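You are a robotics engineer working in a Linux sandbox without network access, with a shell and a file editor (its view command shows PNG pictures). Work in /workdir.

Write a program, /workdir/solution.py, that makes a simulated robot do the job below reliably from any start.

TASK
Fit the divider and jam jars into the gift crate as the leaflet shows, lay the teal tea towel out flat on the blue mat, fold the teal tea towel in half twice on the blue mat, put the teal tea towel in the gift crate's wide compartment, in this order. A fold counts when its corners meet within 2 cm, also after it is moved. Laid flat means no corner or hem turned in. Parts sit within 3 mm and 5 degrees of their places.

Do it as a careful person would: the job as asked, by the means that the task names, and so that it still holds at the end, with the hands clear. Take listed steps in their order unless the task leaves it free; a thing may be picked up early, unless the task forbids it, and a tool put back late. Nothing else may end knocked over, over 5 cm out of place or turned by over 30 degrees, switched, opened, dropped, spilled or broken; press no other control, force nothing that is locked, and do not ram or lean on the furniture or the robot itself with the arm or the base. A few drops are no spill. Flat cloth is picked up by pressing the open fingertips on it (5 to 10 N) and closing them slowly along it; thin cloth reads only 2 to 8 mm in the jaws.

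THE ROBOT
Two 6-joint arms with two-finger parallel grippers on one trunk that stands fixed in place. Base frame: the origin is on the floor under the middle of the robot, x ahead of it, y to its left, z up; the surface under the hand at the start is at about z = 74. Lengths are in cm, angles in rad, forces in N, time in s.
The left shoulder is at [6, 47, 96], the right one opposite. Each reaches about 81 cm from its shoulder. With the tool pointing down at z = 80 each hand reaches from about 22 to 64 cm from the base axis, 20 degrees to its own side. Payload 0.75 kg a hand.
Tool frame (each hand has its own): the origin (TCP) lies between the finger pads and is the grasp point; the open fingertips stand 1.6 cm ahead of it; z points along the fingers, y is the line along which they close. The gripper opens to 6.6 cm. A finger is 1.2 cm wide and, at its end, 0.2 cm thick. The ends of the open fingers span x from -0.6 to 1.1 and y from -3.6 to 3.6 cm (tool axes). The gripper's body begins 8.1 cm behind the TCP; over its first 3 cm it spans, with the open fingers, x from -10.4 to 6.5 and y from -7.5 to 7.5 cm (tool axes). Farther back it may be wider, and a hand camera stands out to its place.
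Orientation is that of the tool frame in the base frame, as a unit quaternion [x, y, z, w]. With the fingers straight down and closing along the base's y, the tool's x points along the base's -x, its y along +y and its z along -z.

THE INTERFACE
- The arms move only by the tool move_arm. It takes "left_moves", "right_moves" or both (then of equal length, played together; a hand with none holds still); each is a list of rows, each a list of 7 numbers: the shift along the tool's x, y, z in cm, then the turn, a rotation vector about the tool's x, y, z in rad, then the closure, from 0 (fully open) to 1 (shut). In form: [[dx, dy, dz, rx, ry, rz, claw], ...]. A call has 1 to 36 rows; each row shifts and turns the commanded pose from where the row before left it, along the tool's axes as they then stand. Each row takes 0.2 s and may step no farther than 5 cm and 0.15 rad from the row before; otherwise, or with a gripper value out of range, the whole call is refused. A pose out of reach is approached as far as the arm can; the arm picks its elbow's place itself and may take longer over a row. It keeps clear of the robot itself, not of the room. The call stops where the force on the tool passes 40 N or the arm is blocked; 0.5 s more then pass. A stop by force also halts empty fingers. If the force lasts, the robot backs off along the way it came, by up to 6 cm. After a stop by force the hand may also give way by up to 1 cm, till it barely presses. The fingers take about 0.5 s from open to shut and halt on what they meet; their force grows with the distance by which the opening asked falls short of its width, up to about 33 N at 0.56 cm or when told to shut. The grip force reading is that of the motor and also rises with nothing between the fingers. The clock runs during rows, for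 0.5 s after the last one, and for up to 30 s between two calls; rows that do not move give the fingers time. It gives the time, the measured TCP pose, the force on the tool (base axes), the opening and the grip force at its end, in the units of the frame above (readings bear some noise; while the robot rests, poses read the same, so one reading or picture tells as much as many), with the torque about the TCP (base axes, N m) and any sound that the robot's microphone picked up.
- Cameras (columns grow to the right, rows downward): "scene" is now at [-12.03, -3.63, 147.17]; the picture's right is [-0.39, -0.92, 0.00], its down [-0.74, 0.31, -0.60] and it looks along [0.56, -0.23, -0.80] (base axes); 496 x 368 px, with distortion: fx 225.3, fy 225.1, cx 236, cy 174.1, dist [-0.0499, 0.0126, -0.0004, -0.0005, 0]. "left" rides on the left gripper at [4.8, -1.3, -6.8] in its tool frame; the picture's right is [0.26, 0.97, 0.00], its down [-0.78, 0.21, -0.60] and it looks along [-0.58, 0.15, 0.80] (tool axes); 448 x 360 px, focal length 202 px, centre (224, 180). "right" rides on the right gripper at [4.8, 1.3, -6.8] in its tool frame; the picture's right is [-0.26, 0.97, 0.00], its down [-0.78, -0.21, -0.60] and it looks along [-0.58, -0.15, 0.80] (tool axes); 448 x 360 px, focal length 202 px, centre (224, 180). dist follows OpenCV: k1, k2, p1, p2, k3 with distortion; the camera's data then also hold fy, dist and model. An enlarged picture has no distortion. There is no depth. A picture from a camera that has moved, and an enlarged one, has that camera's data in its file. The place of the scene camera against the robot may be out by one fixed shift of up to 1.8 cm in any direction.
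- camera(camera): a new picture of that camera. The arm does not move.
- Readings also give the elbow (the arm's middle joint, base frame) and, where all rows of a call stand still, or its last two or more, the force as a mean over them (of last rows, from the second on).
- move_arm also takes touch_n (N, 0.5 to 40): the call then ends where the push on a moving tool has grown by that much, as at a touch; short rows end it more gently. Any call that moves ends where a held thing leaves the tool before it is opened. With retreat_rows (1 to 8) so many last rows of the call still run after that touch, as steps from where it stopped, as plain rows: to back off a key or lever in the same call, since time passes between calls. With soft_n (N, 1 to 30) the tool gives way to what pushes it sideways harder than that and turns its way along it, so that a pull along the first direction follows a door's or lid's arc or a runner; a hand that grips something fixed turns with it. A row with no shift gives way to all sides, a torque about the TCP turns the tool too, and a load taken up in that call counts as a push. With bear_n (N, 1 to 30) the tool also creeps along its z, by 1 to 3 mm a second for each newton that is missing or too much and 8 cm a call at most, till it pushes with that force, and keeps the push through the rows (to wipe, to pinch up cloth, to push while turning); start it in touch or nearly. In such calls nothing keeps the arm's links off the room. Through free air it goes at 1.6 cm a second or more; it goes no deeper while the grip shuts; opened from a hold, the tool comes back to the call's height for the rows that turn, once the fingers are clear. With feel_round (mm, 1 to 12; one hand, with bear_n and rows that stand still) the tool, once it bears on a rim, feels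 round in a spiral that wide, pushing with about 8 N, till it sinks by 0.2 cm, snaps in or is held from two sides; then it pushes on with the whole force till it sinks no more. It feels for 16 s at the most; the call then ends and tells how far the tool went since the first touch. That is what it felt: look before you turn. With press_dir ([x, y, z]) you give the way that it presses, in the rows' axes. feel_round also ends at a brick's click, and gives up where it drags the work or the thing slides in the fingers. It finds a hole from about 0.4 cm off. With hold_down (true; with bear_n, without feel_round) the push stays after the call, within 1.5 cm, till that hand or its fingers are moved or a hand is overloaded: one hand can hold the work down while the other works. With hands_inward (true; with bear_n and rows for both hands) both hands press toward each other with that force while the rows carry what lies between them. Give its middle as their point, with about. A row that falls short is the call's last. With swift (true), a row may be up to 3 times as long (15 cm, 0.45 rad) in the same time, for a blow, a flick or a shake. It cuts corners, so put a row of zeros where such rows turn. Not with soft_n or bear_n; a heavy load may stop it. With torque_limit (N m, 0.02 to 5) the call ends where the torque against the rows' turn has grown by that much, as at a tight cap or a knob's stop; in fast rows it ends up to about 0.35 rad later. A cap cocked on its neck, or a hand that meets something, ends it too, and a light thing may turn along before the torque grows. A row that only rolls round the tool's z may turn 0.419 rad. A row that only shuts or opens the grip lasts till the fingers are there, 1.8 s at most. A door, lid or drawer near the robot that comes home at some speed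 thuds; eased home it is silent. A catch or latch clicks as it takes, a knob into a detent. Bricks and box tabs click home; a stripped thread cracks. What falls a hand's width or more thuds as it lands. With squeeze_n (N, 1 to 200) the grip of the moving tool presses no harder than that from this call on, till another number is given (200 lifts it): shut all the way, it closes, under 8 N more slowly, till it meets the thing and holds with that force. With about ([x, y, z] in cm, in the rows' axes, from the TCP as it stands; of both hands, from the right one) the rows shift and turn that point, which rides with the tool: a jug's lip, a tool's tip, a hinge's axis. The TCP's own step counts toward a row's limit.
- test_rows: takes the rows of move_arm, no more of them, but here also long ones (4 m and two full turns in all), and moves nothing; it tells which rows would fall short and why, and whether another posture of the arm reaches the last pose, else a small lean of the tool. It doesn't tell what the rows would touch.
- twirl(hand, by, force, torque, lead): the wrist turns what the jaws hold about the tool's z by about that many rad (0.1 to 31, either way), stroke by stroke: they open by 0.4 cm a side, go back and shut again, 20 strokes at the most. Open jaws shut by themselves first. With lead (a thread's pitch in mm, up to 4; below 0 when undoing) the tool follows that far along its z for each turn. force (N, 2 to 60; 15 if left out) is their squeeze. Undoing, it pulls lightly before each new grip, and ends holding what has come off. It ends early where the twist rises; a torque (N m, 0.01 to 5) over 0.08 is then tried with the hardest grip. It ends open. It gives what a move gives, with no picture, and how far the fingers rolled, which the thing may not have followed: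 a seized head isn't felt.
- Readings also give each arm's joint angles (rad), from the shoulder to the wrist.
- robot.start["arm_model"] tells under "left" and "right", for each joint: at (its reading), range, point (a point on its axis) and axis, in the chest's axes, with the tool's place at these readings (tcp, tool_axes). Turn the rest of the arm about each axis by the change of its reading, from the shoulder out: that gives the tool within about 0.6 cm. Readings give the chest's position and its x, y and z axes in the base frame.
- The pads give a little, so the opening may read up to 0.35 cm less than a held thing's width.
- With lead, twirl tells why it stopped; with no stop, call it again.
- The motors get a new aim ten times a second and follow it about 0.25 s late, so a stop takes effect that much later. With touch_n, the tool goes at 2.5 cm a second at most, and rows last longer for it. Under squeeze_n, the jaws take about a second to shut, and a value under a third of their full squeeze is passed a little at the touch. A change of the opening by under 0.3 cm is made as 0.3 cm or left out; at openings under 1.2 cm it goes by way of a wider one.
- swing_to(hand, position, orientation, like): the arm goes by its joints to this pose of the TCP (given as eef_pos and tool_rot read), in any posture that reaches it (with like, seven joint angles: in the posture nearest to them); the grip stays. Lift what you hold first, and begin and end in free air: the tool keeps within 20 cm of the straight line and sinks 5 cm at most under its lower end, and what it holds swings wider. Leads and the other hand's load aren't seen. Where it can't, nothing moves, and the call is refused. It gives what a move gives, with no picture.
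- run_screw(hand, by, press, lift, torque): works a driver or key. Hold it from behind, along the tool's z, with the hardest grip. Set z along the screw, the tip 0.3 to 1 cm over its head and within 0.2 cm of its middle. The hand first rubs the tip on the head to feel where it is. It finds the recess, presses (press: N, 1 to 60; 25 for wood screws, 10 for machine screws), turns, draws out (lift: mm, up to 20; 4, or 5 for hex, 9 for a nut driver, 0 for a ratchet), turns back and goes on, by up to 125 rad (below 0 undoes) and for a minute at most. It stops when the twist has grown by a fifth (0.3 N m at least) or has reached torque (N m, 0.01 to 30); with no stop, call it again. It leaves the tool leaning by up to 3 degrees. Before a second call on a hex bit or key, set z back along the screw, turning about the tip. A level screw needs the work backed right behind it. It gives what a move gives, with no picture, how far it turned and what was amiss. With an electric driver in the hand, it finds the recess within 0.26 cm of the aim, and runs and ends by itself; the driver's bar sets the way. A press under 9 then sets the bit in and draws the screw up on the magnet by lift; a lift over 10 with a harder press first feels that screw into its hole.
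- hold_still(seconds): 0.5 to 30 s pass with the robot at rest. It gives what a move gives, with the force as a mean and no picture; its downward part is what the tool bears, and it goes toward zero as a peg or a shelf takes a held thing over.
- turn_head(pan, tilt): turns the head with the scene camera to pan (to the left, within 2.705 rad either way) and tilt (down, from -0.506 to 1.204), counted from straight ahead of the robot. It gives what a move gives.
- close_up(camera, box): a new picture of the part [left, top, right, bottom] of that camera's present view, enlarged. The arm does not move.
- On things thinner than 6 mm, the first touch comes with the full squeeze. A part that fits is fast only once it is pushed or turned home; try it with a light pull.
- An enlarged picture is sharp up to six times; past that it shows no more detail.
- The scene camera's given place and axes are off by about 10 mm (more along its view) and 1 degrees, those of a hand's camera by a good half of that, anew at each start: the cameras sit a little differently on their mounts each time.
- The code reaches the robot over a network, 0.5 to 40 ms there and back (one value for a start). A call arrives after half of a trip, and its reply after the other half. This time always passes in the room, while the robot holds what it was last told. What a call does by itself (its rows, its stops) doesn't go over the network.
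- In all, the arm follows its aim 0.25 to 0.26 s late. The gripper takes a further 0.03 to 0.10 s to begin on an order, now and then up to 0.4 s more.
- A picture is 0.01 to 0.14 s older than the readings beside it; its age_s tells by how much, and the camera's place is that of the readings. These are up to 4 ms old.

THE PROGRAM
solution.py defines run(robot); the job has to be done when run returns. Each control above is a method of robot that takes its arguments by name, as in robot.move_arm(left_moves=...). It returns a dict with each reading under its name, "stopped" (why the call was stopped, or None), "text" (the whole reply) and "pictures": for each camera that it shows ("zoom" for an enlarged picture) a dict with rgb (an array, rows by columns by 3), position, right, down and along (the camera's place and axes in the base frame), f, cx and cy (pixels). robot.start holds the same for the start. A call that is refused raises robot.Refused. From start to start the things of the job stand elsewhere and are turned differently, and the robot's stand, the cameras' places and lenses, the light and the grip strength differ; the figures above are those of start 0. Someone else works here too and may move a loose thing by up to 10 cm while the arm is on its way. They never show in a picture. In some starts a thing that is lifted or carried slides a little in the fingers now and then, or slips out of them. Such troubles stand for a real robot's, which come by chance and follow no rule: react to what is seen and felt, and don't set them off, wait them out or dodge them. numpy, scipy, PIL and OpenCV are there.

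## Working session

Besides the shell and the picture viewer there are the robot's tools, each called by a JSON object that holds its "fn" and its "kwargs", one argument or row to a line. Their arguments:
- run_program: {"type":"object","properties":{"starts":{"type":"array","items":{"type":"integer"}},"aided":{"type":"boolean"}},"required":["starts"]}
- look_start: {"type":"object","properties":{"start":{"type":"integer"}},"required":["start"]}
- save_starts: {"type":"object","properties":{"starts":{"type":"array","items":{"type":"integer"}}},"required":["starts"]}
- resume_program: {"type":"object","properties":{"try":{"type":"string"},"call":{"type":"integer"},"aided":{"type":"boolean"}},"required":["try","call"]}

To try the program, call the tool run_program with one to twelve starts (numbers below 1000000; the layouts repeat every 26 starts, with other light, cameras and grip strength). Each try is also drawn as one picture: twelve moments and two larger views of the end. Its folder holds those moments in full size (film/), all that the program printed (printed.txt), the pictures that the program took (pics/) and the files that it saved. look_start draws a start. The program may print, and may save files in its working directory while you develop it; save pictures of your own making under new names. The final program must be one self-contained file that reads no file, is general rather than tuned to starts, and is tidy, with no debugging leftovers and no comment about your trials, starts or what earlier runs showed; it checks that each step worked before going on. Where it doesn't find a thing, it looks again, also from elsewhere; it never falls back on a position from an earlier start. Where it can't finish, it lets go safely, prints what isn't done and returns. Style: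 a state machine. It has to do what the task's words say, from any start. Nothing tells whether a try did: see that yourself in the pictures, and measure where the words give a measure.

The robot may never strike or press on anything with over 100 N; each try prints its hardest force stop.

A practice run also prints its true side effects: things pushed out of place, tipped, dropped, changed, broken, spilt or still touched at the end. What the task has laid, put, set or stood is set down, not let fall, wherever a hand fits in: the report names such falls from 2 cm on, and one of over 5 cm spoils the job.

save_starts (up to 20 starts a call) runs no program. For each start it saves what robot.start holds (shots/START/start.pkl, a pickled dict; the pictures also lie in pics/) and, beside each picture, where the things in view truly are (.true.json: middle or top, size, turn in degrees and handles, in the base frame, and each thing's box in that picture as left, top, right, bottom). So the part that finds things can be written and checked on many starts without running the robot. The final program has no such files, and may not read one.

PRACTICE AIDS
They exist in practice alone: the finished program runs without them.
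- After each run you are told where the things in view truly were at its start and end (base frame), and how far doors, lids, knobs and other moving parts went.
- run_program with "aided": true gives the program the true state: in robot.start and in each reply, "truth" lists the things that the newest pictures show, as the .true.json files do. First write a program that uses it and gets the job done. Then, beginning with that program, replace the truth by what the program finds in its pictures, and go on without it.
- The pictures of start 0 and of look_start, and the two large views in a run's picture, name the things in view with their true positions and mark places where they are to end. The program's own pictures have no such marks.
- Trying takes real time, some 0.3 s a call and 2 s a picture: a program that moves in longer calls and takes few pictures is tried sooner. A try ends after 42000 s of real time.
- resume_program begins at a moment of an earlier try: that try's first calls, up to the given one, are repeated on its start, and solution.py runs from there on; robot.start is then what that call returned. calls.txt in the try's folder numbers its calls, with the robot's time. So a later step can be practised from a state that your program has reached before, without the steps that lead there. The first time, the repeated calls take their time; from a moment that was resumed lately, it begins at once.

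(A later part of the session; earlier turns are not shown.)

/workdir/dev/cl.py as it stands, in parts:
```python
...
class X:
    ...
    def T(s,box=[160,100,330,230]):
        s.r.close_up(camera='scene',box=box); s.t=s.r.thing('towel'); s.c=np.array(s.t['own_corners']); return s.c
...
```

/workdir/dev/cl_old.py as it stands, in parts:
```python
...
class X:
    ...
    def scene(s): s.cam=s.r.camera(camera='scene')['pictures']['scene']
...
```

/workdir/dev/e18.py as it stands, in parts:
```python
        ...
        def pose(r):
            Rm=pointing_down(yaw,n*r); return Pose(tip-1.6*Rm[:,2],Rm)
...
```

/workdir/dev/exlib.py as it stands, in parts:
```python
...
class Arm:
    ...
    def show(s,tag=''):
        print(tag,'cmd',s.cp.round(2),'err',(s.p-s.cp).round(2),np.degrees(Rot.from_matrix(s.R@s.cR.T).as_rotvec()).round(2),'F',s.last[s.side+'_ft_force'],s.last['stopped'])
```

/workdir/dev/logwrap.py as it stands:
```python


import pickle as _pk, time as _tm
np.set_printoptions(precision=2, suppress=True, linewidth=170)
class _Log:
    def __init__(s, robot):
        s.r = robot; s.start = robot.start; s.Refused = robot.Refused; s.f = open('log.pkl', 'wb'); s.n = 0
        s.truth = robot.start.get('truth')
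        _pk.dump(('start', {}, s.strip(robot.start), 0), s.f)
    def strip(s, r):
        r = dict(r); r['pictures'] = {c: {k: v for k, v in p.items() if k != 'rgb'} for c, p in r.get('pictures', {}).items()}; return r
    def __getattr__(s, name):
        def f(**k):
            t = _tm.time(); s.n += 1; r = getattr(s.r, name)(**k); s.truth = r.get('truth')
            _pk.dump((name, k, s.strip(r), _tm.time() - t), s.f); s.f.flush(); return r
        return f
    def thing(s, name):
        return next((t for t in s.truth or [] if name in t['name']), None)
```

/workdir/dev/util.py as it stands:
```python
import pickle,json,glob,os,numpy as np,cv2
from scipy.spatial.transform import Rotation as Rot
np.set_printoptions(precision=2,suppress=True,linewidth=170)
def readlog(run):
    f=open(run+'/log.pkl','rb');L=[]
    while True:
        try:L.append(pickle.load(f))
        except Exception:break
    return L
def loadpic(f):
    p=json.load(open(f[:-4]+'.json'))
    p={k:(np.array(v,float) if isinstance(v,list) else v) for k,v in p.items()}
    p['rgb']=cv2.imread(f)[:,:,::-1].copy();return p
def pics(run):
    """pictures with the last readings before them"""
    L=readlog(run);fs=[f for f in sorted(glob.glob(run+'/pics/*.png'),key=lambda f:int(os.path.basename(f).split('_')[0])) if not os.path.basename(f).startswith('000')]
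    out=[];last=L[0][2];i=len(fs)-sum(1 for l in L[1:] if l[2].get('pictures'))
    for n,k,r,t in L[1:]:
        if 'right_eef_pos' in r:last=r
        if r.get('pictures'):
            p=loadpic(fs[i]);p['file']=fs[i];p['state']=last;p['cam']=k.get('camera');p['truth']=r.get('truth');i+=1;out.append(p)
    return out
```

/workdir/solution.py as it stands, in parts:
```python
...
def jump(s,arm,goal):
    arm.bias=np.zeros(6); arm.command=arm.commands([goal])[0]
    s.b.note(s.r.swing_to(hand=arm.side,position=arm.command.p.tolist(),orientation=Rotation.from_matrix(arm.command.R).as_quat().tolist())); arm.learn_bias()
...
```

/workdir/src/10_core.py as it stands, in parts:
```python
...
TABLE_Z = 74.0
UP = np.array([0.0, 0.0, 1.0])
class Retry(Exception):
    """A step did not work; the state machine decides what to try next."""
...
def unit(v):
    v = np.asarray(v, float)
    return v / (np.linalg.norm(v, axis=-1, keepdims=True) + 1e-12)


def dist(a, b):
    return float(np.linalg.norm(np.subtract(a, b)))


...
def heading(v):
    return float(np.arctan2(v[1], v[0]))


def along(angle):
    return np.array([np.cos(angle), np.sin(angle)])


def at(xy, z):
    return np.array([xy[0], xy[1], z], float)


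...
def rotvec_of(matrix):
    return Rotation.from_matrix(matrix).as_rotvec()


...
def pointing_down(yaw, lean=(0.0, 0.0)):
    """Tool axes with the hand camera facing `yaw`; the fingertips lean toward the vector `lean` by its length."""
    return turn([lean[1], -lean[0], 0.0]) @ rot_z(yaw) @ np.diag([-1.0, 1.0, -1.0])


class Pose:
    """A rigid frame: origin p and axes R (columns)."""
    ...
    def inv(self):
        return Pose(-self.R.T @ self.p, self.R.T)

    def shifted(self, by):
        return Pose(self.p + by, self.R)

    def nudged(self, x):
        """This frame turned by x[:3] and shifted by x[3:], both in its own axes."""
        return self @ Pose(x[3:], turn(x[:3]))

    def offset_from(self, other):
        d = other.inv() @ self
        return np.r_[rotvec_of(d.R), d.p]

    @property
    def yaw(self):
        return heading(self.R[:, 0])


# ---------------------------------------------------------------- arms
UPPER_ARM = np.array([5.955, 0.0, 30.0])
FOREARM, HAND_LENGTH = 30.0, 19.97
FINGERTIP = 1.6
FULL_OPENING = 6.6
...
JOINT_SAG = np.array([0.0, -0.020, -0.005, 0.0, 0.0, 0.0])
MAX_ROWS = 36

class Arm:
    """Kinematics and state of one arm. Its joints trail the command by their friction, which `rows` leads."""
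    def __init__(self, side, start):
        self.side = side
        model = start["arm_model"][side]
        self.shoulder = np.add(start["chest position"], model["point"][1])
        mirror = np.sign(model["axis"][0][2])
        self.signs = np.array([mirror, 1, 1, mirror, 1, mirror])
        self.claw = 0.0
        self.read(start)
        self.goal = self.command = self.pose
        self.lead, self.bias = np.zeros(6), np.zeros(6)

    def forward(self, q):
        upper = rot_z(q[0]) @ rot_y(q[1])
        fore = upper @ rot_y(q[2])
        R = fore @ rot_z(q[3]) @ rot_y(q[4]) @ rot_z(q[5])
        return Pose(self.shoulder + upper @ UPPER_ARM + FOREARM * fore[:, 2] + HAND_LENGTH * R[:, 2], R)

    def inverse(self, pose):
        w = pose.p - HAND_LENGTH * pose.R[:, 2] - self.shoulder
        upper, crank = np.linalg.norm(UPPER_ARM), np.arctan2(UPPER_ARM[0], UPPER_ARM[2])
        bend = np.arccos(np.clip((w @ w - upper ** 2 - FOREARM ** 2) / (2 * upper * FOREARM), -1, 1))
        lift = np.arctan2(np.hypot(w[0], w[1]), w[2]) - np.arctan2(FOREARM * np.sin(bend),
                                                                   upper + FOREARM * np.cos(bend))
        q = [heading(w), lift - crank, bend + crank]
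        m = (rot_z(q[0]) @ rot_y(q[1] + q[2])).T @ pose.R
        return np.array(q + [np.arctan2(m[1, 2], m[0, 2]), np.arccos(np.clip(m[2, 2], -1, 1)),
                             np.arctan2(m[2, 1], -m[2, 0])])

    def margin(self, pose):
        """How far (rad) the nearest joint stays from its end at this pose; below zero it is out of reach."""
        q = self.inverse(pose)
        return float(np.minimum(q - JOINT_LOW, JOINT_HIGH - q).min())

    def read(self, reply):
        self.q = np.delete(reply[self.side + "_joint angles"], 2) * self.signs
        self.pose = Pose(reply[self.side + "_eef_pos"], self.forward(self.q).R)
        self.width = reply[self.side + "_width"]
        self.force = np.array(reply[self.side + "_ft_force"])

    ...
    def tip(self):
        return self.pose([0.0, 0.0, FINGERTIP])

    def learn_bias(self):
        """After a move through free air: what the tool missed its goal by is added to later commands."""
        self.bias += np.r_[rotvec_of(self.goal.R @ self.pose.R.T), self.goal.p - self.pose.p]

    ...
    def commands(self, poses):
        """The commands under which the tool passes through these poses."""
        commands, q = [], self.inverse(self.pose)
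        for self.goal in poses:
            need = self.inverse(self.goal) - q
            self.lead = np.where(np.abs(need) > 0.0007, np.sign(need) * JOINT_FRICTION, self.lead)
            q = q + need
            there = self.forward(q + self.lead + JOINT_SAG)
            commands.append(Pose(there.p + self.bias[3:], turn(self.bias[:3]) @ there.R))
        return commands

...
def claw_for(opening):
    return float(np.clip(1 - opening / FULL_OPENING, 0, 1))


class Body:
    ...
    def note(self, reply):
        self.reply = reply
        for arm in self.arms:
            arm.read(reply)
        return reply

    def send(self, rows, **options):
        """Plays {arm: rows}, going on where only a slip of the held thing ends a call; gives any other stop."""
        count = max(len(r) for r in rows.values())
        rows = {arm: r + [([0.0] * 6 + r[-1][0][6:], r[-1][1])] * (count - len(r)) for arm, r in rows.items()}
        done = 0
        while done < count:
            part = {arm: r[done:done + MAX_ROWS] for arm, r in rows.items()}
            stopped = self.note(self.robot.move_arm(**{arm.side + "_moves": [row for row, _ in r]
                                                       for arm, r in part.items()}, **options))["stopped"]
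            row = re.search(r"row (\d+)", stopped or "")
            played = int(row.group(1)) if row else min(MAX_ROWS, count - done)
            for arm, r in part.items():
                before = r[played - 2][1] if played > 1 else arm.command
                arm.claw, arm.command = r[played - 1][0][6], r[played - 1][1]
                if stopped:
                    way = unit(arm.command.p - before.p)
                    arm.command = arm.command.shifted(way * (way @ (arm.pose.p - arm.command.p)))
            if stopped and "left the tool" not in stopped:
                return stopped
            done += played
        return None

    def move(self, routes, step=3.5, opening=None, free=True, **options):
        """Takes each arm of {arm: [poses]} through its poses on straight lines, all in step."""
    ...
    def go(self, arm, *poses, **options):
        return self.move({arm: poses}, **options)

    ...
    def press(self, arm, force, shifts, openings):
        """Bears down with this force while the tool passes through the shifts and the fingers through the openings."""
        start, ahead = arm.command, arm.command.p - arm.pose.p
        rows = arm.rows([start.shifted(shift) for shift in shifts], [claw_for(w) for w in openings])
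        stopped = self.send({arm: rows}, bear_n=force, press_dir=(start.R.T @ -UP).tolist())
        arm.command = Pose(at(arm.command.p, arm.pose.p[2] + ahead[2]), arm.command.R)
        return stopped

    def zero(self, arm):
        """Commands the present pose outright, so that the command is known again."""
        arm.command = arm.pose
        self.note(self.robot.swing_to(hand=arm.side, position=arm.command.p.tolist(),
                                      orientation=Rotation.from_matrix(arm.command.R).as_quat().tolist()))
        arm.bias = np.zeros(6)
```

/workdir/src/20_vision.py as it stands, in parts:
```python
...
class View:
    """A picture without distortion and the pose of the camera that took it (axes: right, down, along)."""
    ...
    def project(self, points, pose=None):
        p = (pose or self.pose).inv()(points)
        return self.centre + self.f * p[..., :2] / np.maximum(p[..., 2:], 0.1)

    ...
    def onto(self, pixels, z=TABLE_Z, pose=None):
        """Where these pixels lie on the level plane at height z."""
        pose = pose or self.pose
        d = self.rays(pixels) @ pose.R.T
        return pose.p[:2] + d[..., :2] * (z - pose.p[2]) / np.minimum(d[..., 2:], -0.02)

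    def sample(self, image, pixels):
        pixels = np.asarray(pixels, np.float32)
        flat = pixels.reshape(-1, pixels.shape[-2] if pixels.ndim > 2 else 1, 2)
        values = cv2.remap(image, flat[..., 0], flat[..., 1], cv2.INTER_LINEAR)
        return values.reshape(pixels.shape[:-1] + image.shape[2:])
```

View /workdir/tmp/m.png

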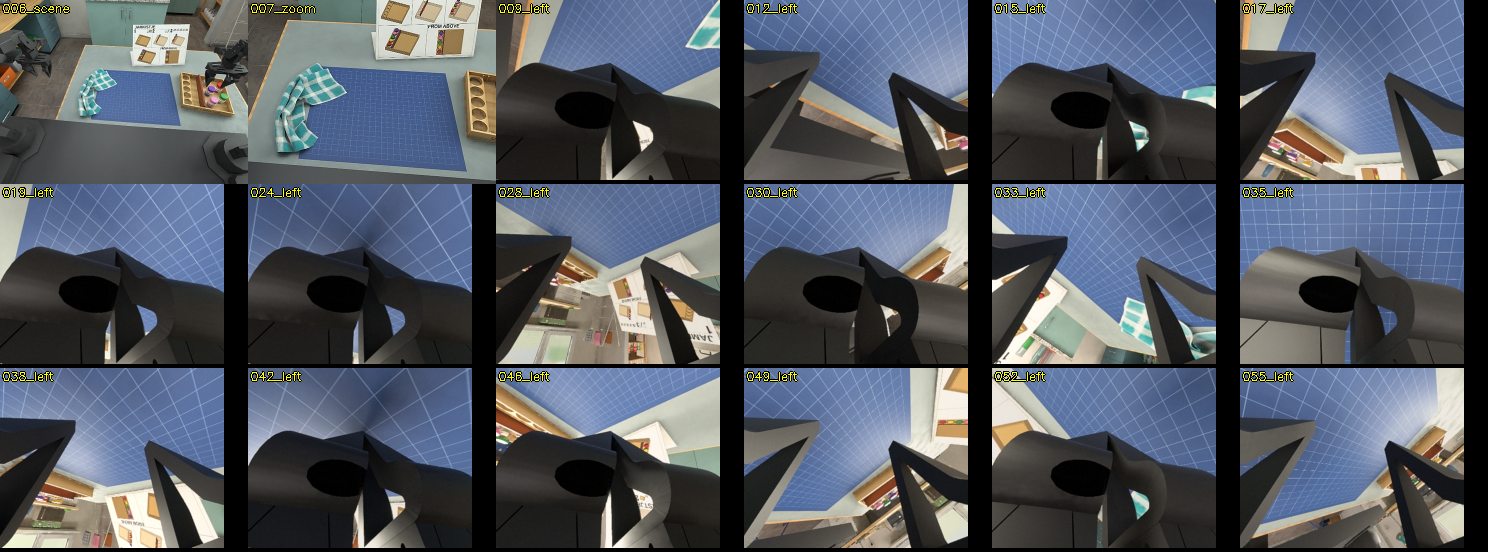

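```bash
cd /workdir; cat > dev/g2.py <<'EOF'
import sys; sys.path.insert(0,'/workdir/dev')
from util import *
exec(open('/workdir/src/10_core.py').read()); exec(open('/workdir/src/20_vision.py').read())
def blue(rgb):
    r,g,b=np.moveaxis(cv2.GaussianBlur(rgb,(0,0),1.5),2,0)
    return (b-g>0.13*b)&(b>60)&(g>r*.98)
def ridges(v,pose,mat):
    m=ndimage.binary_erosion(ndimage.binary_closing(blue(v.rgb),iterations=3),iterations=3)
    g=v.rgb[...,0]+v.rgb[...,1]; s=1.1
    xx,xy,yy=[ndimage.gaussian_filter(g,s,order=o) for o in((0,2),(1,1),(2,0))]
    lam=-(xx+yy)/2+np.hypot((xx-yy)/2,xy)
    a,b=[cv2.GaussianBlur(t*m,(0,0),1.5) for t in((yy-xx)*np.maximum(lam,0),-2*xy*np.maximum(lam,0))]
    ang=np.arctan2(b,a)/2; k=m&(lam>np.percentile(lam[m],85))
    y,x=np.nonzero(k); px=np.c_[x,y].astype(float); t=np.c_[-np.sin(ang[k]),np.cos(ang[k])]
    P=v.onto(px,pose=pose); d=unit(v.onto(px+t,pose=pose)-P); fam=(abs(d[:,0])>abs(d[:,1])).astype(int)
    nrm=np.c_[np.cos(ang[k]),np.sin(ang[k])]; res=abs((v.onto(px+nrm,pose=pose)-P)[np.arange(len(P)),fam])
    ok=(abs(d).max(1)>.92)&(res<.33)&(abs(P-mat)<[22,27]).all(1)
    return px[ok],fam[ok],res[ok]
def fit(v,pose,mat):
    px,fam,res=ridges(v,pose,mat); N=np.arange(len(px)); line0=mat+[1,0]
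    P=v.onto(px,pose=pose); dens=[(np.linalg.norm(P-c,axis=1)<4).sum() for c in P[::20]]; c=P[::20][np.argmax(dens)]
    r=np.linalg.norm(P-c,axis=1); k=r<4
    ph=np.array([np.angle(np.exp(1j*np.pi*(P[k&(fam==j),j]-line0[j])).sum())/np.pi for j in(0,1)])
    Q=pose.shifted(at(-ph,0)); x=np.zeros(6)
    for rad in(4,6,9,13,19,28,60):
        k=r<rad
        def f(x): return np.r_[((v.onto(px[k],pose=Q.nudged(x))[np.arange(k.sum()),fam[k]]-line0[fam[k]]+1)%2-1)/np.hypot(res[k],.03),x[:3]/.02,x[3:]/.5]
        s=least_squares(f,x,loss='cauchy',f_scale=1.5,max_nfev=12); x=s.x
    Q=Q.nudged(x); Q=Q.shifted(at(2*np.round((pose.p-Q.p)[:2]/2),0))
    return Q,np.mean(abs(s.fun)<1.2),len(px)
if __name__=='__main__':
  out={}
  for run in sys.argv[1:]:
    L=readlog(run); st=L[0][2]; mat=np.array([45.,-7]); D=[]
    for p in pics(run)[1:]:
        v=View(p)
        if p['cam']=='scene':
            Q,q,n=fit(v,v.given,mat); print('scene',Q.offset_from(v.given)*[57.3,57.3,57.3,1,1,1],q,n); continue
        A=Arm(p['cam'],st); A.read(p['state'])
        try: Q,q,n=fit(v,v.given,mat)
        except Exception as e: print('fail'); continue
        D.append((p['cam'],A.q,A.pose,v.given,Q,q,n,A.width,p['file']))
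    out[run]=[(a,q,(P.p,P.R),(G.p,G.R),(Q.p,Q.R),*r) for a,q,P,G,Q,*r in D]
    for a,q,P,G,Q,ql,n,w,f in D:
        if len(sys.argv)==2 or 0: print(a[0],q,'tool',np.degrees(P.R.T@rotvec_of(Q.R@G.R.T)),'base',Q.p-G.p,round(ql,2),n)
  pickle.dump(out,open('/workdir/tmp/cal.pkl','wb'))
EOF
time python3 dev/g2.py runs/035_start5
```

```text
scene [ 0.64  0.55  0.73  0.93 -0.91 -0.64] 0.9934257538945263 6991
l [-1.04  0.59  1.07 -0.    1.28  0.  ] tool [ 1.48 -1.1   3.15] base [ 0.67 -0.15  0.49] 0.96 6020
l [-1.05  0.81  1.07 -0.    1.16  1.5 ] tool [-1.57 -1.5   3.22] base [-0.63 -0.8   0.26] 0.95 9626
l [-1.13  0.81  1.1   0.23  1.15 -1.65] tool [0.92 2.37 3.43] base [0.52 0.87 0.55] 0.95 8824
l [-0.98  0.82  1.1  -0.22  1.13  0.1 ] tool [ 1.31 -1.24  2.88] base [ 0.88 -0.54  0.3 ] 0.93 10055
l [-1.05  0.84  1.1  -0.01  1.11  0.01] tool [ 1.89 -1.07  3.  ] base [ 0.82 -0.59  0.42] 0.93 8047
l [-1.05  0.95  1.08  0.    1.03 -0.01] tool [ 1.45 -0.92  3.02] base [ 0.77 -0.59  0.29] 0.81 8375
l [-0.97  0.75  0.85 -0.    1.09 -0.  ] tool [ 1.37 -0.62  3.34] base [ 0.65 -0.16  0.61] 0.99 6359
l [-0.97  0.85  0.99  0.01  0.88  1.5 ] tool [-1.63 -1.06  2.28] base [-0.54 -0.59  0.5 ] 0.94 7276
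l [-1.05  0.89  0.97  0.28  0.91 -1.7 ] tool [0.79 1.98 3.1 ] base [ 0.51 -0.94  0.44] 0.96 9990
l [-0.9   0.92  0.98 -0.29  0.87 -2.13] tool [0.56 2.19 3.2 ] base [-0.1  -0.74  0.14] 0.94 9770
l [-0.97  0.94  0.97 -0.    0.85 -0.  ] tool [ 1.15 -1.03  2.28] base [ 0.84 -0.41  0.75] 0.94 9108
l [-0.98  1.03  0.96  0.01  0.77 -0.01] tool [ 0.92 -1.14  2.63] base [ 0.83 -0.3   0.65] 0.74 8125
l [-0.86  0.85  0.68  0.    1.08 -0.  ] tool [ 1.28 -0.88  3.22] base [ 0.68 -0.01  0.51] 0.98 4409
l [-0.86  0.95  0.83 -0.    0.86  1.5 ] tool [-1.61 -0.9   2.42] base [-0.43 -0.58  0.5 ] 0.98 7681
l [-0.93  0.99  0.81  0.29  0.9  -1.7 ] tool [0.77 2.01 2.91] base [ 0.46 -0.79  0.43] 0.97 7264
l [-0.79  1.02  0.82 -0.3   0.85  2.07] tool [-2.22  0.1   2.57] base [-0.63 -0.32  0.69] 0.97 8406
l [-0.86  1.02  0.84 -0.01  0.81  0.01] tool [ 0.92 -1.04  2.9 ] base [ 0.91 -0.13  0.79] 0.92 8128
l [-0.86  1.1   0.84 -0.    0.71 -0.  ] tool [ 0.75 -0.97  2.59] base [ 0.9  -0.13  0.8 ] 0.74 7182
l [-1.08  0.77  0.79  0.01  1.12 -0.  ] tool [ 1.27 -1.05  3.19] base [ 0.8  -0.31  0.58] 0.98 5731
l [-1.09  0.86  0.97  0.    0.89  1.5 ] tool [-1.45 -1.02  2.78] base [-0.61 -0.63  0.45] 0.95 7290
l [-1.16  0.91  0.93  0.28  0.93 -1.7 ] tool [1.   1.97 3.08] base [0.59 0.95 0.52] 0.95 10242
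l [-1.01  0.94  0.96 -0.28  0.88 -2.12] tool [0.53 2.25 3.31] base [-0.01 -0.78  0.12] 0.95 8283
l [-1.09  0.94  0.98 -0.01  0.83  0.  ] tool [ 1.   -0.99  2.38] base [ 0.77 -0.48  0.67] 0.92 9190
l [-1.09  1.03  0.97  0.01  0.73 -0.01] tool [ 0.82 -0.93  2.55] base [ 0.78 -0.48  0.72] 0.76 8195
r [ 0.8   0.19  1.67  0.01  1.28 -0.  ] tool [-0.43  1.44  0.9 ] base [ 0.59 -0.25  0.11] 0.96 6687
r [0.81 0.37 1.84 0.   0.93 1.5 ] tool [2.04 0.5  0.37] base [ 0.56 -0.6  -0.07] 0.98 9189
r [ 0.69  0.38  1.84  0.24  0.95 -1.75] tool [-1.32 -1.25  0.66] base [ 0.12  0.12 -0.05] 0.97 8528
r [ 0.91  0.42  1.85 -0.25  0.9   1.24] tool [1.69 0.88 0.31] base [ 0.77 -0.62 -0.  ] 0.97 10286
r [ 0.81  0.43  1.87 -0.01  0.85  0.01] tool [-0.15  1.53  0.72] base [ 0.67 -0.1   0.02] 0.93 11152
r [ 0.8   0.56  1.88  0.01  0.7  -0.01] tool [-0.24  1.48  0.69] base [ 0.69 -0.12 -0.  ] 0.76 9923
r [0.68 0.48 1.22 0.01 1.44 0.  ] tool [-0.39  1.37  0.18] base [ 0.51 -0.22 -0.09] 0.98 8192
r [0.68 0.62 1.41 0.   1.11 1.49] tool [1.89 0.51 0.32] base [ 0.5  -0.65 -0.  ] 0.96 10364
r [ 0.6   0.63  1.41  0.21  1.13 -1.68] tool [-1.34 -1.27  0.74] base [ 0.15  0.1  -0.06] 0.97 11058
r [ 0.77  0.66  1.42 -0.22  1.08  0.59] tool [0.65 1.46 0.3 ] base [ 0.74 -0.38  0.05] 0.96 9291
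r [ 0.69  0.67  1.44 -0.01  1.04  0.01] tool [-0.2   1.36  0.66] base [ 0.67 -0.13  0.04] 0.96 12660
r [0.68 0.76 1.46 0.   0.93 0.  ] tool [-0.28  1.43  0.58] base [ 0.66 -0.14  0.01] 0.78 9878
r [ 0.6   0.6   1.03  0.01  1.2  -0.01] tool [-0.31  1.43  0.24] base [ 0.47 -0.24 -0.17] 0.99 5389
r [ 0.6   0.81  1.07 -0.01  1.08  1.5 ] tool [1.97 0.47 0.2 ] base [ 0.44 -0.63 -0.12] 0.97 9714
r [ 0.53  0.82  1.05  0.23  1.11 -1.66] tool [-1.37 -1.13  0.87] base [ 0.17  0.12 -0.09] 0.97 8479
r [ 0.68  0.85  1.07 -0.23  1.07 -1.52] tool [-1.49 -1.04  0.58] base [ 0.2  -0.04 -0.27] 0.96 12470
r [ 0.6   0.86  1.07 -0.01  1.05 -0.  ] tool [-0.32  1.37  0.17] base [ 0.68 -0.24  0.01] 0.94 10534
r [ 0.6   0.95  1.08  0.01  0.96 -0.01] tool [-0.32  1.26  0.53] base [ 0.63 -0.19 -0.01] 0.77 9966
r [ 0.73  0.69  0.93 -0.01  1.13 -0.  ] tool [-0.22  1.51  0.65] base [ 0.7  -0.32 -0.23] 0.99 4523
r [0.73 0.81 1.06 0.01 0.93 1.49] tool [1.93 0.41 0.28] base [ 0.63 -0.68 -0.19] 0.98 8588
r [ 0.65  0.85  1.03  0.27  0.97 -1.68] tool [-1.32 -1.11  0.64] base [ 0.24  0.11 -0.09] 0.98 8262
r [ 0.8   0.88  1.05 -0.27  0.92  0.68] tool [0.9  1.37 0.37] base [ 0.8  -0.43  0.1 ] 0.98 9485
r [ 0.73  0.89  1.03 -0.01  0.92  0.01] tool [-0.23  1.44  0.76] base [ 0.69 -0.21  0.02] 0.96 10078
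r [ 0.73  0.98  1.03 -0.01  0.83  0.01] tool [-0.23  1.34  0.65] base [ 0.7  -0.19  0.01] 0.78 10198
r [ 0.93  0.56  1.07  0.    1.37 -0.  ] tool [-0.41  1.27  0.52] base [ 0.83 -0.21 -0.1 ] 0.97 7990
r [ 0.93  0.75  1.13 -0.    1.24  1.5 ] tool [2.06 0.49 0.16] base [ 0.63 -0.68 -0.07] 0.96 12164
r [ 0.85  0.78  1.12  0.21  1.27 -1.64] tool [-1.36 -1.09  0.53] base [ 0.13  0.   -0.  ] 0.96 9365
r [ 1.01  0.81  1.14 -0.21  1.22 -0.1 ] tool [-0.74  1.33  0.18] base [ 0.74 -0.19  0.05] 0.96 12302
r [ 0.93  0.81  1.15 -0.01  1.18  0.  ] tool [-0.22  1.48  0.2 ] base [ 0.73 -0.17  0.06] 0.93 11249
r [0.93 0.91 1.17 0.   1.07 0.  ] tool [-0.33  1.45  0.49] base [ 0.71 -0.14  0.06] 0.74 10120
real	0m8.839s
user	0m16.830s
sys	0m0.064s
```

```bash
cd /workdir; python3 dev/g2.py runs/035_start0 runs/035_start1 runs/035_start5; cat > dev/g3.py <<'EOF'
import sys; sys.path.insert(0,'/workdir/dev')
from util import *
exec(open('/workdir/src/10_core.py').read())
out=pickle.load(open('/workdir/tmp/cal.pkl','rb'))
for run,D in out.items():
    st=readlog(run)[0][2]
    for side in('left','right'):
        A=Arm(side,st); d=[(q,Pose(*P),Pose(*G),Pose(*Q),ql,w,i%6==5) for i,(a,q,P,G,Q,ql,n,w,f) in enumerate(D) if a==side and ql>.65]
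        M0=d[0][1].inv()@d[0][2]
        def tool(x,q,P):
            N=A.forward(q); e=np.linalg.norm((N.p-A.shoulder)[:2]); 
            dq=x[:6].copy(); dq[1]+=x[15]*(e-55)/20; dq[2]+=x[16]*(np.sin(q[1]+q[2])-.9); dq[4]+=x[17]*np.sin(q[1]+q[2]+q[4])
            T=A.forward(q+dq); return Pose(P.p+T.p-N.p+x[12:15],T.R)
        def res(x,pr=1):
            r=[]
            for q,P,G,Q,ql,w,c in d:
                C=(tool(x,q,P)@M0).nudged(x[6:12]); e=Q.p-C.p; e[:2]=(e[:2]+1)%2-1
                r.append(np.r_[np.degrees(rotvec_of(Q.R@C.R.T))/.2,e/.1])
            r=np.array(r)
            return np.r_[r.ravel(),x/np.r_[[.01]*3,[.04]*3,[.01]*3,[.4]*3,[.2]*3,[.01]*3]] if pr else r*[.2,.2,.2,.1,.1,.1]
        x=least_squares(res,np.zeros(18),loss='soft_l1').x; r=res(x,0)
        print(run[-6:],side,len(d),'dq',np.degrees(x[:6]),'mount',np.degrees(x[6:9]),x[9:12],'base',x[12:15],'flex',np.degrees(x[15:]),'\n    rms',r.std(0),'max',abs(r).max(0))
        print('    tip z at contact',np.array([[P([0,0,1.6])[2]-74,(Q@(M0.nudged(x[6:12])).inv())([0,0,1.6])[2]-74,np.arccos(-P.R[2,2])] for q,P,G,Q,ql,w,c in d if P.p[2]<76.5]).T.tolist().__repr__()[:0],*np.array([[P([0,0,1.6])[2]-74,(Q@(M0.nudged(x[6:12])).inv())([0,0,1.6])[2]-74,np.arccos(-P.R[2,2])] for q,P,G,Q,ql,w,c in d if P.p[2]<76.5]).T)
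EOF
python3 dev/g3.py
```

```text
scene [-0.46  0.14  0.12 -0.12 -0.33 -0.98] 0.990174672489083 3658
scene [ 0.26  0.07  0.93 -0.62 -1.35 -0.44] 0.9946438911407064 6902
scene [ 0.64  0.55  0.73  0.93 -0.91 -0.64] 0.9934257538945263 6991
start0 left 24 dq [-0.39 -0.74  0.92  1.46 -0.17  1.42] mount [-0.5   0.    0.09] [0.05 0.55 0.08] base [-0.88  0.65 -0.34] flex [ 0.41  0.18 -0.51] 
    rms [0.07 0.07 0.07 0.26 0.12 0.31] max [0.15 0.17 0.19 0.91 0.29 0.83]
    tip z at contact  [0.17 0.42 0.5  0.46] [ 0.07 -0.03 -0.07 -0.04] [0.09 0.39 0.48 0.4 ]
start0 right 30 dq [ 0.01  0.13 -0.02 -0.19  1.08  1.97] mount [-0.39 -0.07  0.13] [-0.38 -0.04  1.11] base [ 0.39  0.05 -0.01] flex [-0.05  0.04 -0.08] 
    rms [0.06 0.06 0.04 0.02 0.02 0.02] max [0.18 0.12 0.11 0.08 0.06 0.04]
    tip z at contact  [0.01 0.01 0.2  0.39 0.04] [-0.1  -0.1   0.03  0.17 -0.09] [0.   0.   0.17 0.3  0.  ]
start1 left 24 dq [-0.21  0.14 -0.15  1.48  2.31  2.25] mount [-0.54  0.2   0.38] [-0.29  0.19 -0.67] base [ 0.46 -0.23 -0.1 ] flex [ 0.02  0.15 -0.1 ] 
    rms [0.08 0.08 0.08 0.03 0.02 0.03] max [0.18 0.18 0.16 0.08 0.05 0.08]
    tip z at contact  [0.27 0.81 0.97 0.86] [0.06 0.34 0.44 0.36] [0.08 0.38 0.49 0.41]
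start1 right 30 dq [-0.47  0.1  -0.21  1.39 -0.62 -3.57] mount [-0.14  0.14  0.01] [-0.34  0.27 -0.33] base [-0.27 -0.06 -0.07] flex [-0.02  0.1  -0.14] 
    rms [0.06 0.05 0.07 0.02 0.02 0.03] max [0.15 0.11 0.17 0.07 0.04 0.07]
    tip z at contact  [0.03 0.02 0.11 0.18 0.  ] [-0.08 -0.08  0.06  0.21 -0.08] [0.   0.01 0.16 0.3  0.  ]
start5 left 24 dq [ 0.83  0.17 -0.51 -2.13 -1.07  4.63] mount [0.39 0.13 0.31] [-0.08 -0.1  -0.43] base [ 0.35 -0.72  0.08] flex [-0.27  0.06  0.48] 
    rms [0.14 0.13 0.22 0.28 0.14 0.31] max [0.35 0.3  0.37 0.96 0.31 0.92]
    tip z at contact  [-0.06  0.08  0.12  0.05] [0.11 0.79 1.   0.84] [0.08 0.38 0.49 0.41]
start5 right 30 dq [-0.24 -0.07  0.14  0.72  1.66 -0.02] mount [-0.48 -0.11 -0.07] [-0.04  0.22  0.3 ] base [ 0.62  0.   -0.01] flex [-0.07  0.42  0.05] 
    rms [0.09 0.08 0.19 0.05 0.03 0.07] max [0.22 0.17 0.48 0.16 0.11 0.21]
    tip z at contact  [-0.05 -0.08  0.13  0.33 -0.09] [-0.09 -0.1   0.02  0.16 -0.08] [0.   0.   0.16 0.3  0.01]
```

```bash
cd /workdir; python3 - <<'EOF'
s=open('src/10_core.py').read()
s=s.replace('''        self.claw = 0.0
        self.read(start)
        self.goal = self.command = self.pose
''','''        self.claw = 0.0
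        self.offsets, self.base, self.mount = np.zeros(6), np.zeros(3), None
        self.read(start)
        self.goal = self.command = self.reading
''')
s=s.replace("return Pose(self.shoulder + upper @ UPPER_ARM","return Pose(self.shoulder + self.base + upper @ UPPER_ARM")
s=s.replace("w = pose.p - HAND_LENGTH * pose.R[:, 2] - self.shoulder","w = pose.p - HAND_LENGTH * pose.R[:, 2] - self.shoulder - self.base")
s=s.replace('''        q = self.inverse(pose)
        return float(np.minimum''','''        q = self.inverse(pose) - self.offsets
        return float(np.minimum''')
s=s.replace('''        self.pose = Pose(reply[self.side + "_eef_pos"], self.forward(self.q).R)
''','''        self.reading = Pose(reply[self.side + "_eef_pos"], self.forward(self.q).R)
        self.pose = self.true_pose(self.q, self.reading)
''')
s=s.replace('''    def read(self, reply):''','''    def true_pose(self, q, reading):
        """Where the tool is at these motor readings, once the joints' offsets are allowed for."""
        return self.forward(q + self.offsets).shifted(reading.p - self.forward(q).p + self.base)

    def read(self, reply):''')
s=s.replace('''            there = self.forward(q + self.lead + JOINT_SAG)
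            commands.append(Pose(there.p + self.bias[3:], turn''','''            there = self.forward(q - self.offsets + self.lead + JOINT_SAG)
            commands.append(Pose(there.p - self.base + self.bias[3:], turn''')
s=s.replace("way * (way @ (arm.pose.p - arm.command.p))","way * (way @ (arm.reading.p - arm.command.p))")
s=s.replace('''        start, ahead = arm.command, arm.command.p - arm.pose.p
        rows = arm.rows([start.shifted(shift) for shift in shifts], [claw_for(w) for w in openings])
        stopped = self.send({arm: rows}, bear_n=force, press_dir=(start.R.T @ -UP).tolist())
        arm.command = Pose(at(arm.command.p, arm.pose.p[2] + ahead[2]), arm.command.R)
        return stopped
''','''        start = arm.command
        rows = arm.rows([start.shifted(shift) for shift in shifts], [claw_for(w) for w in openings])
        return self.send({arm: rows}, bear_n=force, press_dir=(start.R.T @ -UP).tolist())
''')
a=s.index("    def zero(self, arm):")
s=s[:a]+'''    def jump(self, arm, goal):
        """Commands a nearby pose outright, so that the command is known again after a press or a stop."""
        arm.bias = np.zeros(6)
        arm.command = arm.commands([goal])[0]
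        self.note(self.robot.swing_to(hand=arm.side, position=arm.command.p.tolist(),
                                      orientation=Rotation.from_matrix(arm.command.R).as_quat().tolist()))
        arm.learn_bias()
'''
s=s.replace('''    def learn_bias(self):''','''    def reach(self, tip, yaw, lean=(0.0, 0.0), level=False):
        """The pose with the fingertips at `tip`, leaning outward as far as the reach needs (None if it is too far).

        With `level` it leans only about the closing line, so that both fingertips stay at one height."""
        way = unit(np.subtract(tip, self.shoulder)[:2])
        if level:
            way = along(yaw) * np.sign(along(yaw) @ way)
        for more in np.arange(0.0, MAX_LEAN, 0.02):
            R = pointing_down(yaw, more * way + lean)
            pose = Pose(tip - FINGERTIP * R[:, 2], R)
            if self.margin(pose) > 0.03 and self.inverse(pose)[2] > np.interp(more, [0, 0.35, 0.6], [1.1, 1.0, 0.6]):
                return pose
        return None

    def learn_bias(self):''')
s=s.replace("MAX_ROWS = 36","MAX_LEAN = 0.7\nMAX_ROWS = 36")
s=s.replace("FINGERTIP = 1.6","FINGERTIP = 1.5")
s=s.replace('''def at(xy, z):
    return np.array([xy[0], xy[1], z], float)
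''','''def across(v):
    return np.array([-v[1], v[0]])


def at(xy, z):
    xy = np.asarray(xy, float)[..., :2]
    return np.concatenate([xy, np.broadcast_to(z, xy.shape[:-1])[..., None]], axis=-1)
''')
open('src/10_core.py','w').write(s)
EOF
cat >> src/20_vision.py <<'EOF'

    def sees(self, pixels):
        return np.all((pixels >= 0) & (pixels <= np.array(self.rgb.shape[1::-1]) - 1), axis=-1)


def plan_points(centre, half, pitch):
    """The points of a raster that covers centre ± half; its first axis runs along x."""
    axes = [c + np.arange(-h, h + pitch / 2, pitch) for c, h in zip(centre, half)]
    return np.stack(np.meshgrid(*axes, indexing="ij"), axis=-1)


def disc(radius):
    return cv2.getStructuringElement(cv2.MORPH_ELLIPSE, (2 * int(radius) + 1,) * 2)


def opened(mask, radius):
    return cv2.morphologyEx(mask.astype(np.uint8), cv2.MORPH_OPEN, disc(radius)) > 0


def closed(mask, radius):
    return cv2.morphologyEx(mask.astype(np.uint8), cv2.MORPH_CLOSE, disc(radius)) > 0


# ---------------------------------------------------------------- the mat, whose grid calibrates cameras and arms

MAT_HALF = np.array([21.0, 26.0])
GRID = 2.0


def is_blue(rgb):
    r, g, b = np.moveaxis(cv2.GaussianBlur(rgb, (0, 0), 1.5), -1, 0)
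    return (b - g > 0.13 * b) & (b > 60) & (g > 0.98 * r)


def find_mat(views, near, span):
    """The mat's middle: the place where its outline holds the most blue and the least bare table."""
    pitch = 0.25
    points = plan_points(near, MAT_HALF + span, pitch)
    votes = np.zeros(points.shape[:2], np.float32)
    for view in views:
        pixels = view.project(at(points, TABLE_Z))
        top = view.sample(view.rgb, pixels)
        blue = is_blue(top) & view.sees(pixels)
        if blue.sum() > 100:
            pale = (np.ptp(top, axis=-1) < 0.25 * top.max(axis=-1)) & (top[..., 1] > np.median(top[blue, 1]))
            votes += blue.astype(np.float32) - opened(pale & ~blue, 1.5 / pitch)
    score = cv2.boxFilter(votes, -1, tuple((2 * MAT_HALF[::-1] / pitch + 1).astype(int)),
                          borderType=cv2.BORDER_CONSTANT)
    if score.max() < 0.15:
        return None
    return points[np.unravel_index(score.argmax(), score.shape)]


def grid_points(view, mat):
    """Pixels on the mat's lines, the axis (0 or 1) that each one fixes, and a pixel's size along that axis."""
    blue = ndimage.binary_erosion(closed(is_blue(view.rgb), 3), iterations=3)
    grey = view.rgb[..., 0] + view.rgb[..., 1]
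    xx, xy, yy = (ndimage.gaussian_filter(grey, 1.1, order=o) for o in ((0, 2), (1, 1), (2, 0)))
    ridge = np.maximum(np.hypot((xx - yy) / 2, xy) - (xx + yy) / 2, 0) * blue
    line = blue & (ridge > np.percentile(ridge[blue], 85)) if blue.any() else blue
    angle = np.arctan2(*(cv2.GaussianBlur(t * ridge, (0, 0), 1.5)[line] for t in (-2 * xy, yy - xx))) / 2
    pixels, normal = np.argwhere(line)[:, ::-1].astype(float), along(angle).T
    points = view.onto(pixels)
    way = np.abs(unit(view.onto(pixels + across(normal.T).T) - points))
    axis = way.argmin(axis=1)
    size = np.abs(view.onto(pixels + normal) - points)[np.arange(len(axis)), axis]
    keep = (way.max(axis=1) > 0.92) & (size < 0.33) & np.all(np.abs(points - mat) < MAT_HALF + 1, axis=1)
    return pixels[keep][::2], axis[keep][::2], size[keep][::2]


def fit_grid(view, mat):
    """The camera's pose from the mat's lines, taken in the grid cell nearest to view.pose; None if they don't show."""
    pixels, axis, size = grid_points(view, mat)
    if len(pixels) < 300:
        return None

    def off_line(pose, use):
        value = view.onto(pixels[use], pose=pose)[np.arange(use.sum()), axis[use]] - (mat + MAT_HALF)[axis[use]]
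        return (value + GRID / 2) % GRID - GRID / 2

    points = view.onto(pixels)
    radius = max((np.linalg.norm(points - seed, axis=1) for seed in points[::20]), key=lambda r: (r < 4).sum())
    phase = [np.angle(np.exp(2j * np.pi / GRID * off_line(view.pose, (radius < 4) & (axis == k))).sum())
             for k in (0, 1)]
    start, x = view.pose.shifted(at(phase, 0) * -GRID / (2 * np.pi)), np.zeros(6)
    for reach in (4, 6, 9, 13, 19, 28, 70):
        use = radius < reach
        fit = least_squares(lambda x: np.r_[off_line(start.nudged(x), use) / np.hypot(size[use], 0.03),
                                            x[:3] / 0.02, x[3:] / 0.5], x, loss="cauchy", f_scale=1.5, max_nfev=12)
        x = fit.x
    if np.mean(np.abs(fit.fun) < 1.2) < 0.7:
        return None
    pose = start.nudged(x)
    return pose.shifted(at(GRID * np.round((view.pose.p - pose.p) / GRID), 0))


def fit_arm(arm, given_mount, shots):
    """Sets the arm's joint offsets, base shift and camera mount from (joints, reading, camera pose) of some views."""
    spread = np.repeat([0.006, 0.04, 2.0, 0.008, 0.5], 3)

    def misfit(x):
        arm.offsets, arm.base, arm.mount = x[:6], x[6:9], given_mount.nudged(x[9:])
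        errors = [seen.offset_from(arm.true_pose(q, reading) @ arm.mount) for q, reading, seen in shots]
        return np.r_[(np.array(errors) / np.repeat([0.002, 0.05], 3)).ravel(), x / spread]

    spread[0], spread[8] = 0.025, 0.15
    return np.median(np.abs(misfit(least_squares(misfit, np.zeros(15), loss="soft_l1", x_scale=spread).x)))
EOF
cat > src/30_rig.py <<'EOF'


# ---------------------------------------------------------------- the robot with its cameras

class Rig(Body):
    """The robot in a frame that is tied to the mat; the head stays still once the mat is found."""

    def __init__(self, robot):
        super().__init__(robot)
        self.mat = self.scene = None

    def park(self, *arms, opening=None):
        routes = {}
        for arm in arms or self.arms:
            rest = Pose([32.0, 42.0 * np.sign(arm.shoulder[1]), TABLE_Z + 30], pointing_down(0.0))
            routes[arm] = [arm.reach(at(arm.tip, max(arm.tip[2], TABLE_Z + 14)), arm.yaw) or arm.pose, rest]
        self.move(routes, opening=opening)

    def look(self, arm):
        picture = self.robot.camera(camera=arm.side)["pictures"][arm.side]
        return View(picture, arm.mount and arm.pose @ arm.mount)

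    def survey(self, centre, half, z=(TABLE_Z, TABLE_Z)):
        """An enlarged scene picture of the box over centre ± half."""
        corners = np.array([at(np.add(centre, np.multiply(half, s)), h)
                            for s in ((-1, -1), (-1, 1), (1, 1), (1, -1)) for h in z])
        pixels = self.scene.project(corners)
        middle, size = (pixels.max(axis=0) + pixels.min(axis=0)) / 2, np.array(self.scene.rgb.shape[1::-1])
        half_box = size * min(0.5, (np.ptp(pixels, axis=0) / size).max() / 2)
        middle = np.clip(middle, half_box, size - half_box)
        box = [int(v) for v in (*middle - half_box, *middle + half_box)]
        return View(self.robot.close_up(camera="scene", box=box)["pictures"]["zoom"], self.scene.pose)

    def aim_head(self, pan):
        """Turns the head to the table, finds the mat and calibrates the scene camera on it."""
        self.note(self.robot.turn_head(pan=pan, tilt=0.9))
        self.scene = View(self.robot.camera(camera="scene")["pictures"]["scene"])
        mat = find_mat([self.scene], (45.0, 0.0), 30.0)
        view = None if mat is None else self.survey(mat, MAT_HALF + 3)
        pose = view and fit_grid(view, mat)
        if pose is None:
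            raise Retry("the mat is not in view")
        view.pose = pose
        self.mat = mat + GRID * np.round((find_mat([view], mat, 6.0) - mat) / GRID)
        self.scene.pose = pose

    def calibrate(self, arm):
        """Finds the arm's joint offsets and its camera's mount from views of the mat in several postures."""
        side = np.sign(arm.shoulder[1])
        spots = [(-8, 2, 22, 0.0, 0.0), (-2, 0, 14, 0.7, 0.0), (4, 0, 10, 1.5, 0.15), (6, 2, 12, 0.6, -0.2),
                 (-10, -4, 9, -0.3, 0.2), (-6, -4, 14, -1.1, 0.0), (-2, 0, 10, -1.9, -0.15)]
        shots, views = [], []
        for x, y, height, roll, lean in spots:
            xy = self.mat + [x, y - (10 if side < 0 else 0)]
            way = unit(xy - arm.shoulder[:2])
            xy = arm.shoulder[:2] + way * min(dist(xy, arm.shoulder[:2]), 63.0)
            self.go(arm, arm.reach(at(xy, TABLE_Z + height), heading(way) + side * roll, lean * across(way)),
                    opening=FULL_OPENING)
            view = self.look(arm)
            view.pose = fit_grid(view, self.mat)
            if view.pose:
                views.append(view)
                shots.append((arm.q, arm.reading, view.pose))
                misfit = fit_arm(arm, arm.reading.inv() @ view.given, shots)
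                self.note(self.reply)
        mat = find_mat(views, self.mat, 5.0) if len(shots) >= 4 and misfit < 1.5 else None
        if mat is None:
            raise Retry(f"the {arm.side} hand could not be calibrated")
        arm.base = arm.base + at(GRID * np.round((self.mat - mat) / GRID), 0)
        self.note(self.reply)
        print('cal', arm.side, len(shots), misfit, np.degrees(arm.offsets), arm.base, self.mat - mat)  # DBG
EOF
python3 - <<'EOF'
s=open('/workdir/src/10_core.py').read()
s=s.replace('''    def reach(self, tip''','''    @property
    def yaw(self):
        return heading(-self.pose.R[:, 0])

    def reach(self, tip''')
open('/workdir/src/10_core.py','w').write(s)
EOF
cat > dev/mk.sh <<'EOF'
#!/bin/bash
cd /workdir; cat src/[0-8]*.py dev/logwrap.py dev/cl.py dev/$1.py > solution.py
EOF
cp dev/cl.py dev/cl_old2.py; cat > dev/cl.py <<'EOF'
EOF
cat > dev/e27.py <<'EOF'
def run(robot):
    r=_Log(robot); g=Rig(r); g.park(opening=6.6); g.aim_head(0.); print('mat',g.mat)
    for a in g.arms: g.calibrate(a); g.park(a)
    for a in g.arms:
        for xy,yaw in (((36,-6),0),((44,-2),2)):
            g.go(a,a.reach(at(xy,80),yaw*np.sign(-a.shoulder[1]))); v=g.look(a); P=fit_grid(v,g.mat); print(P and P.offset_from(v.pose)*[57,57,57,1,1,1], a.tip)
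        g.park(a)
EOF
dev/mk.sh e27
```

```text
(no output)
```

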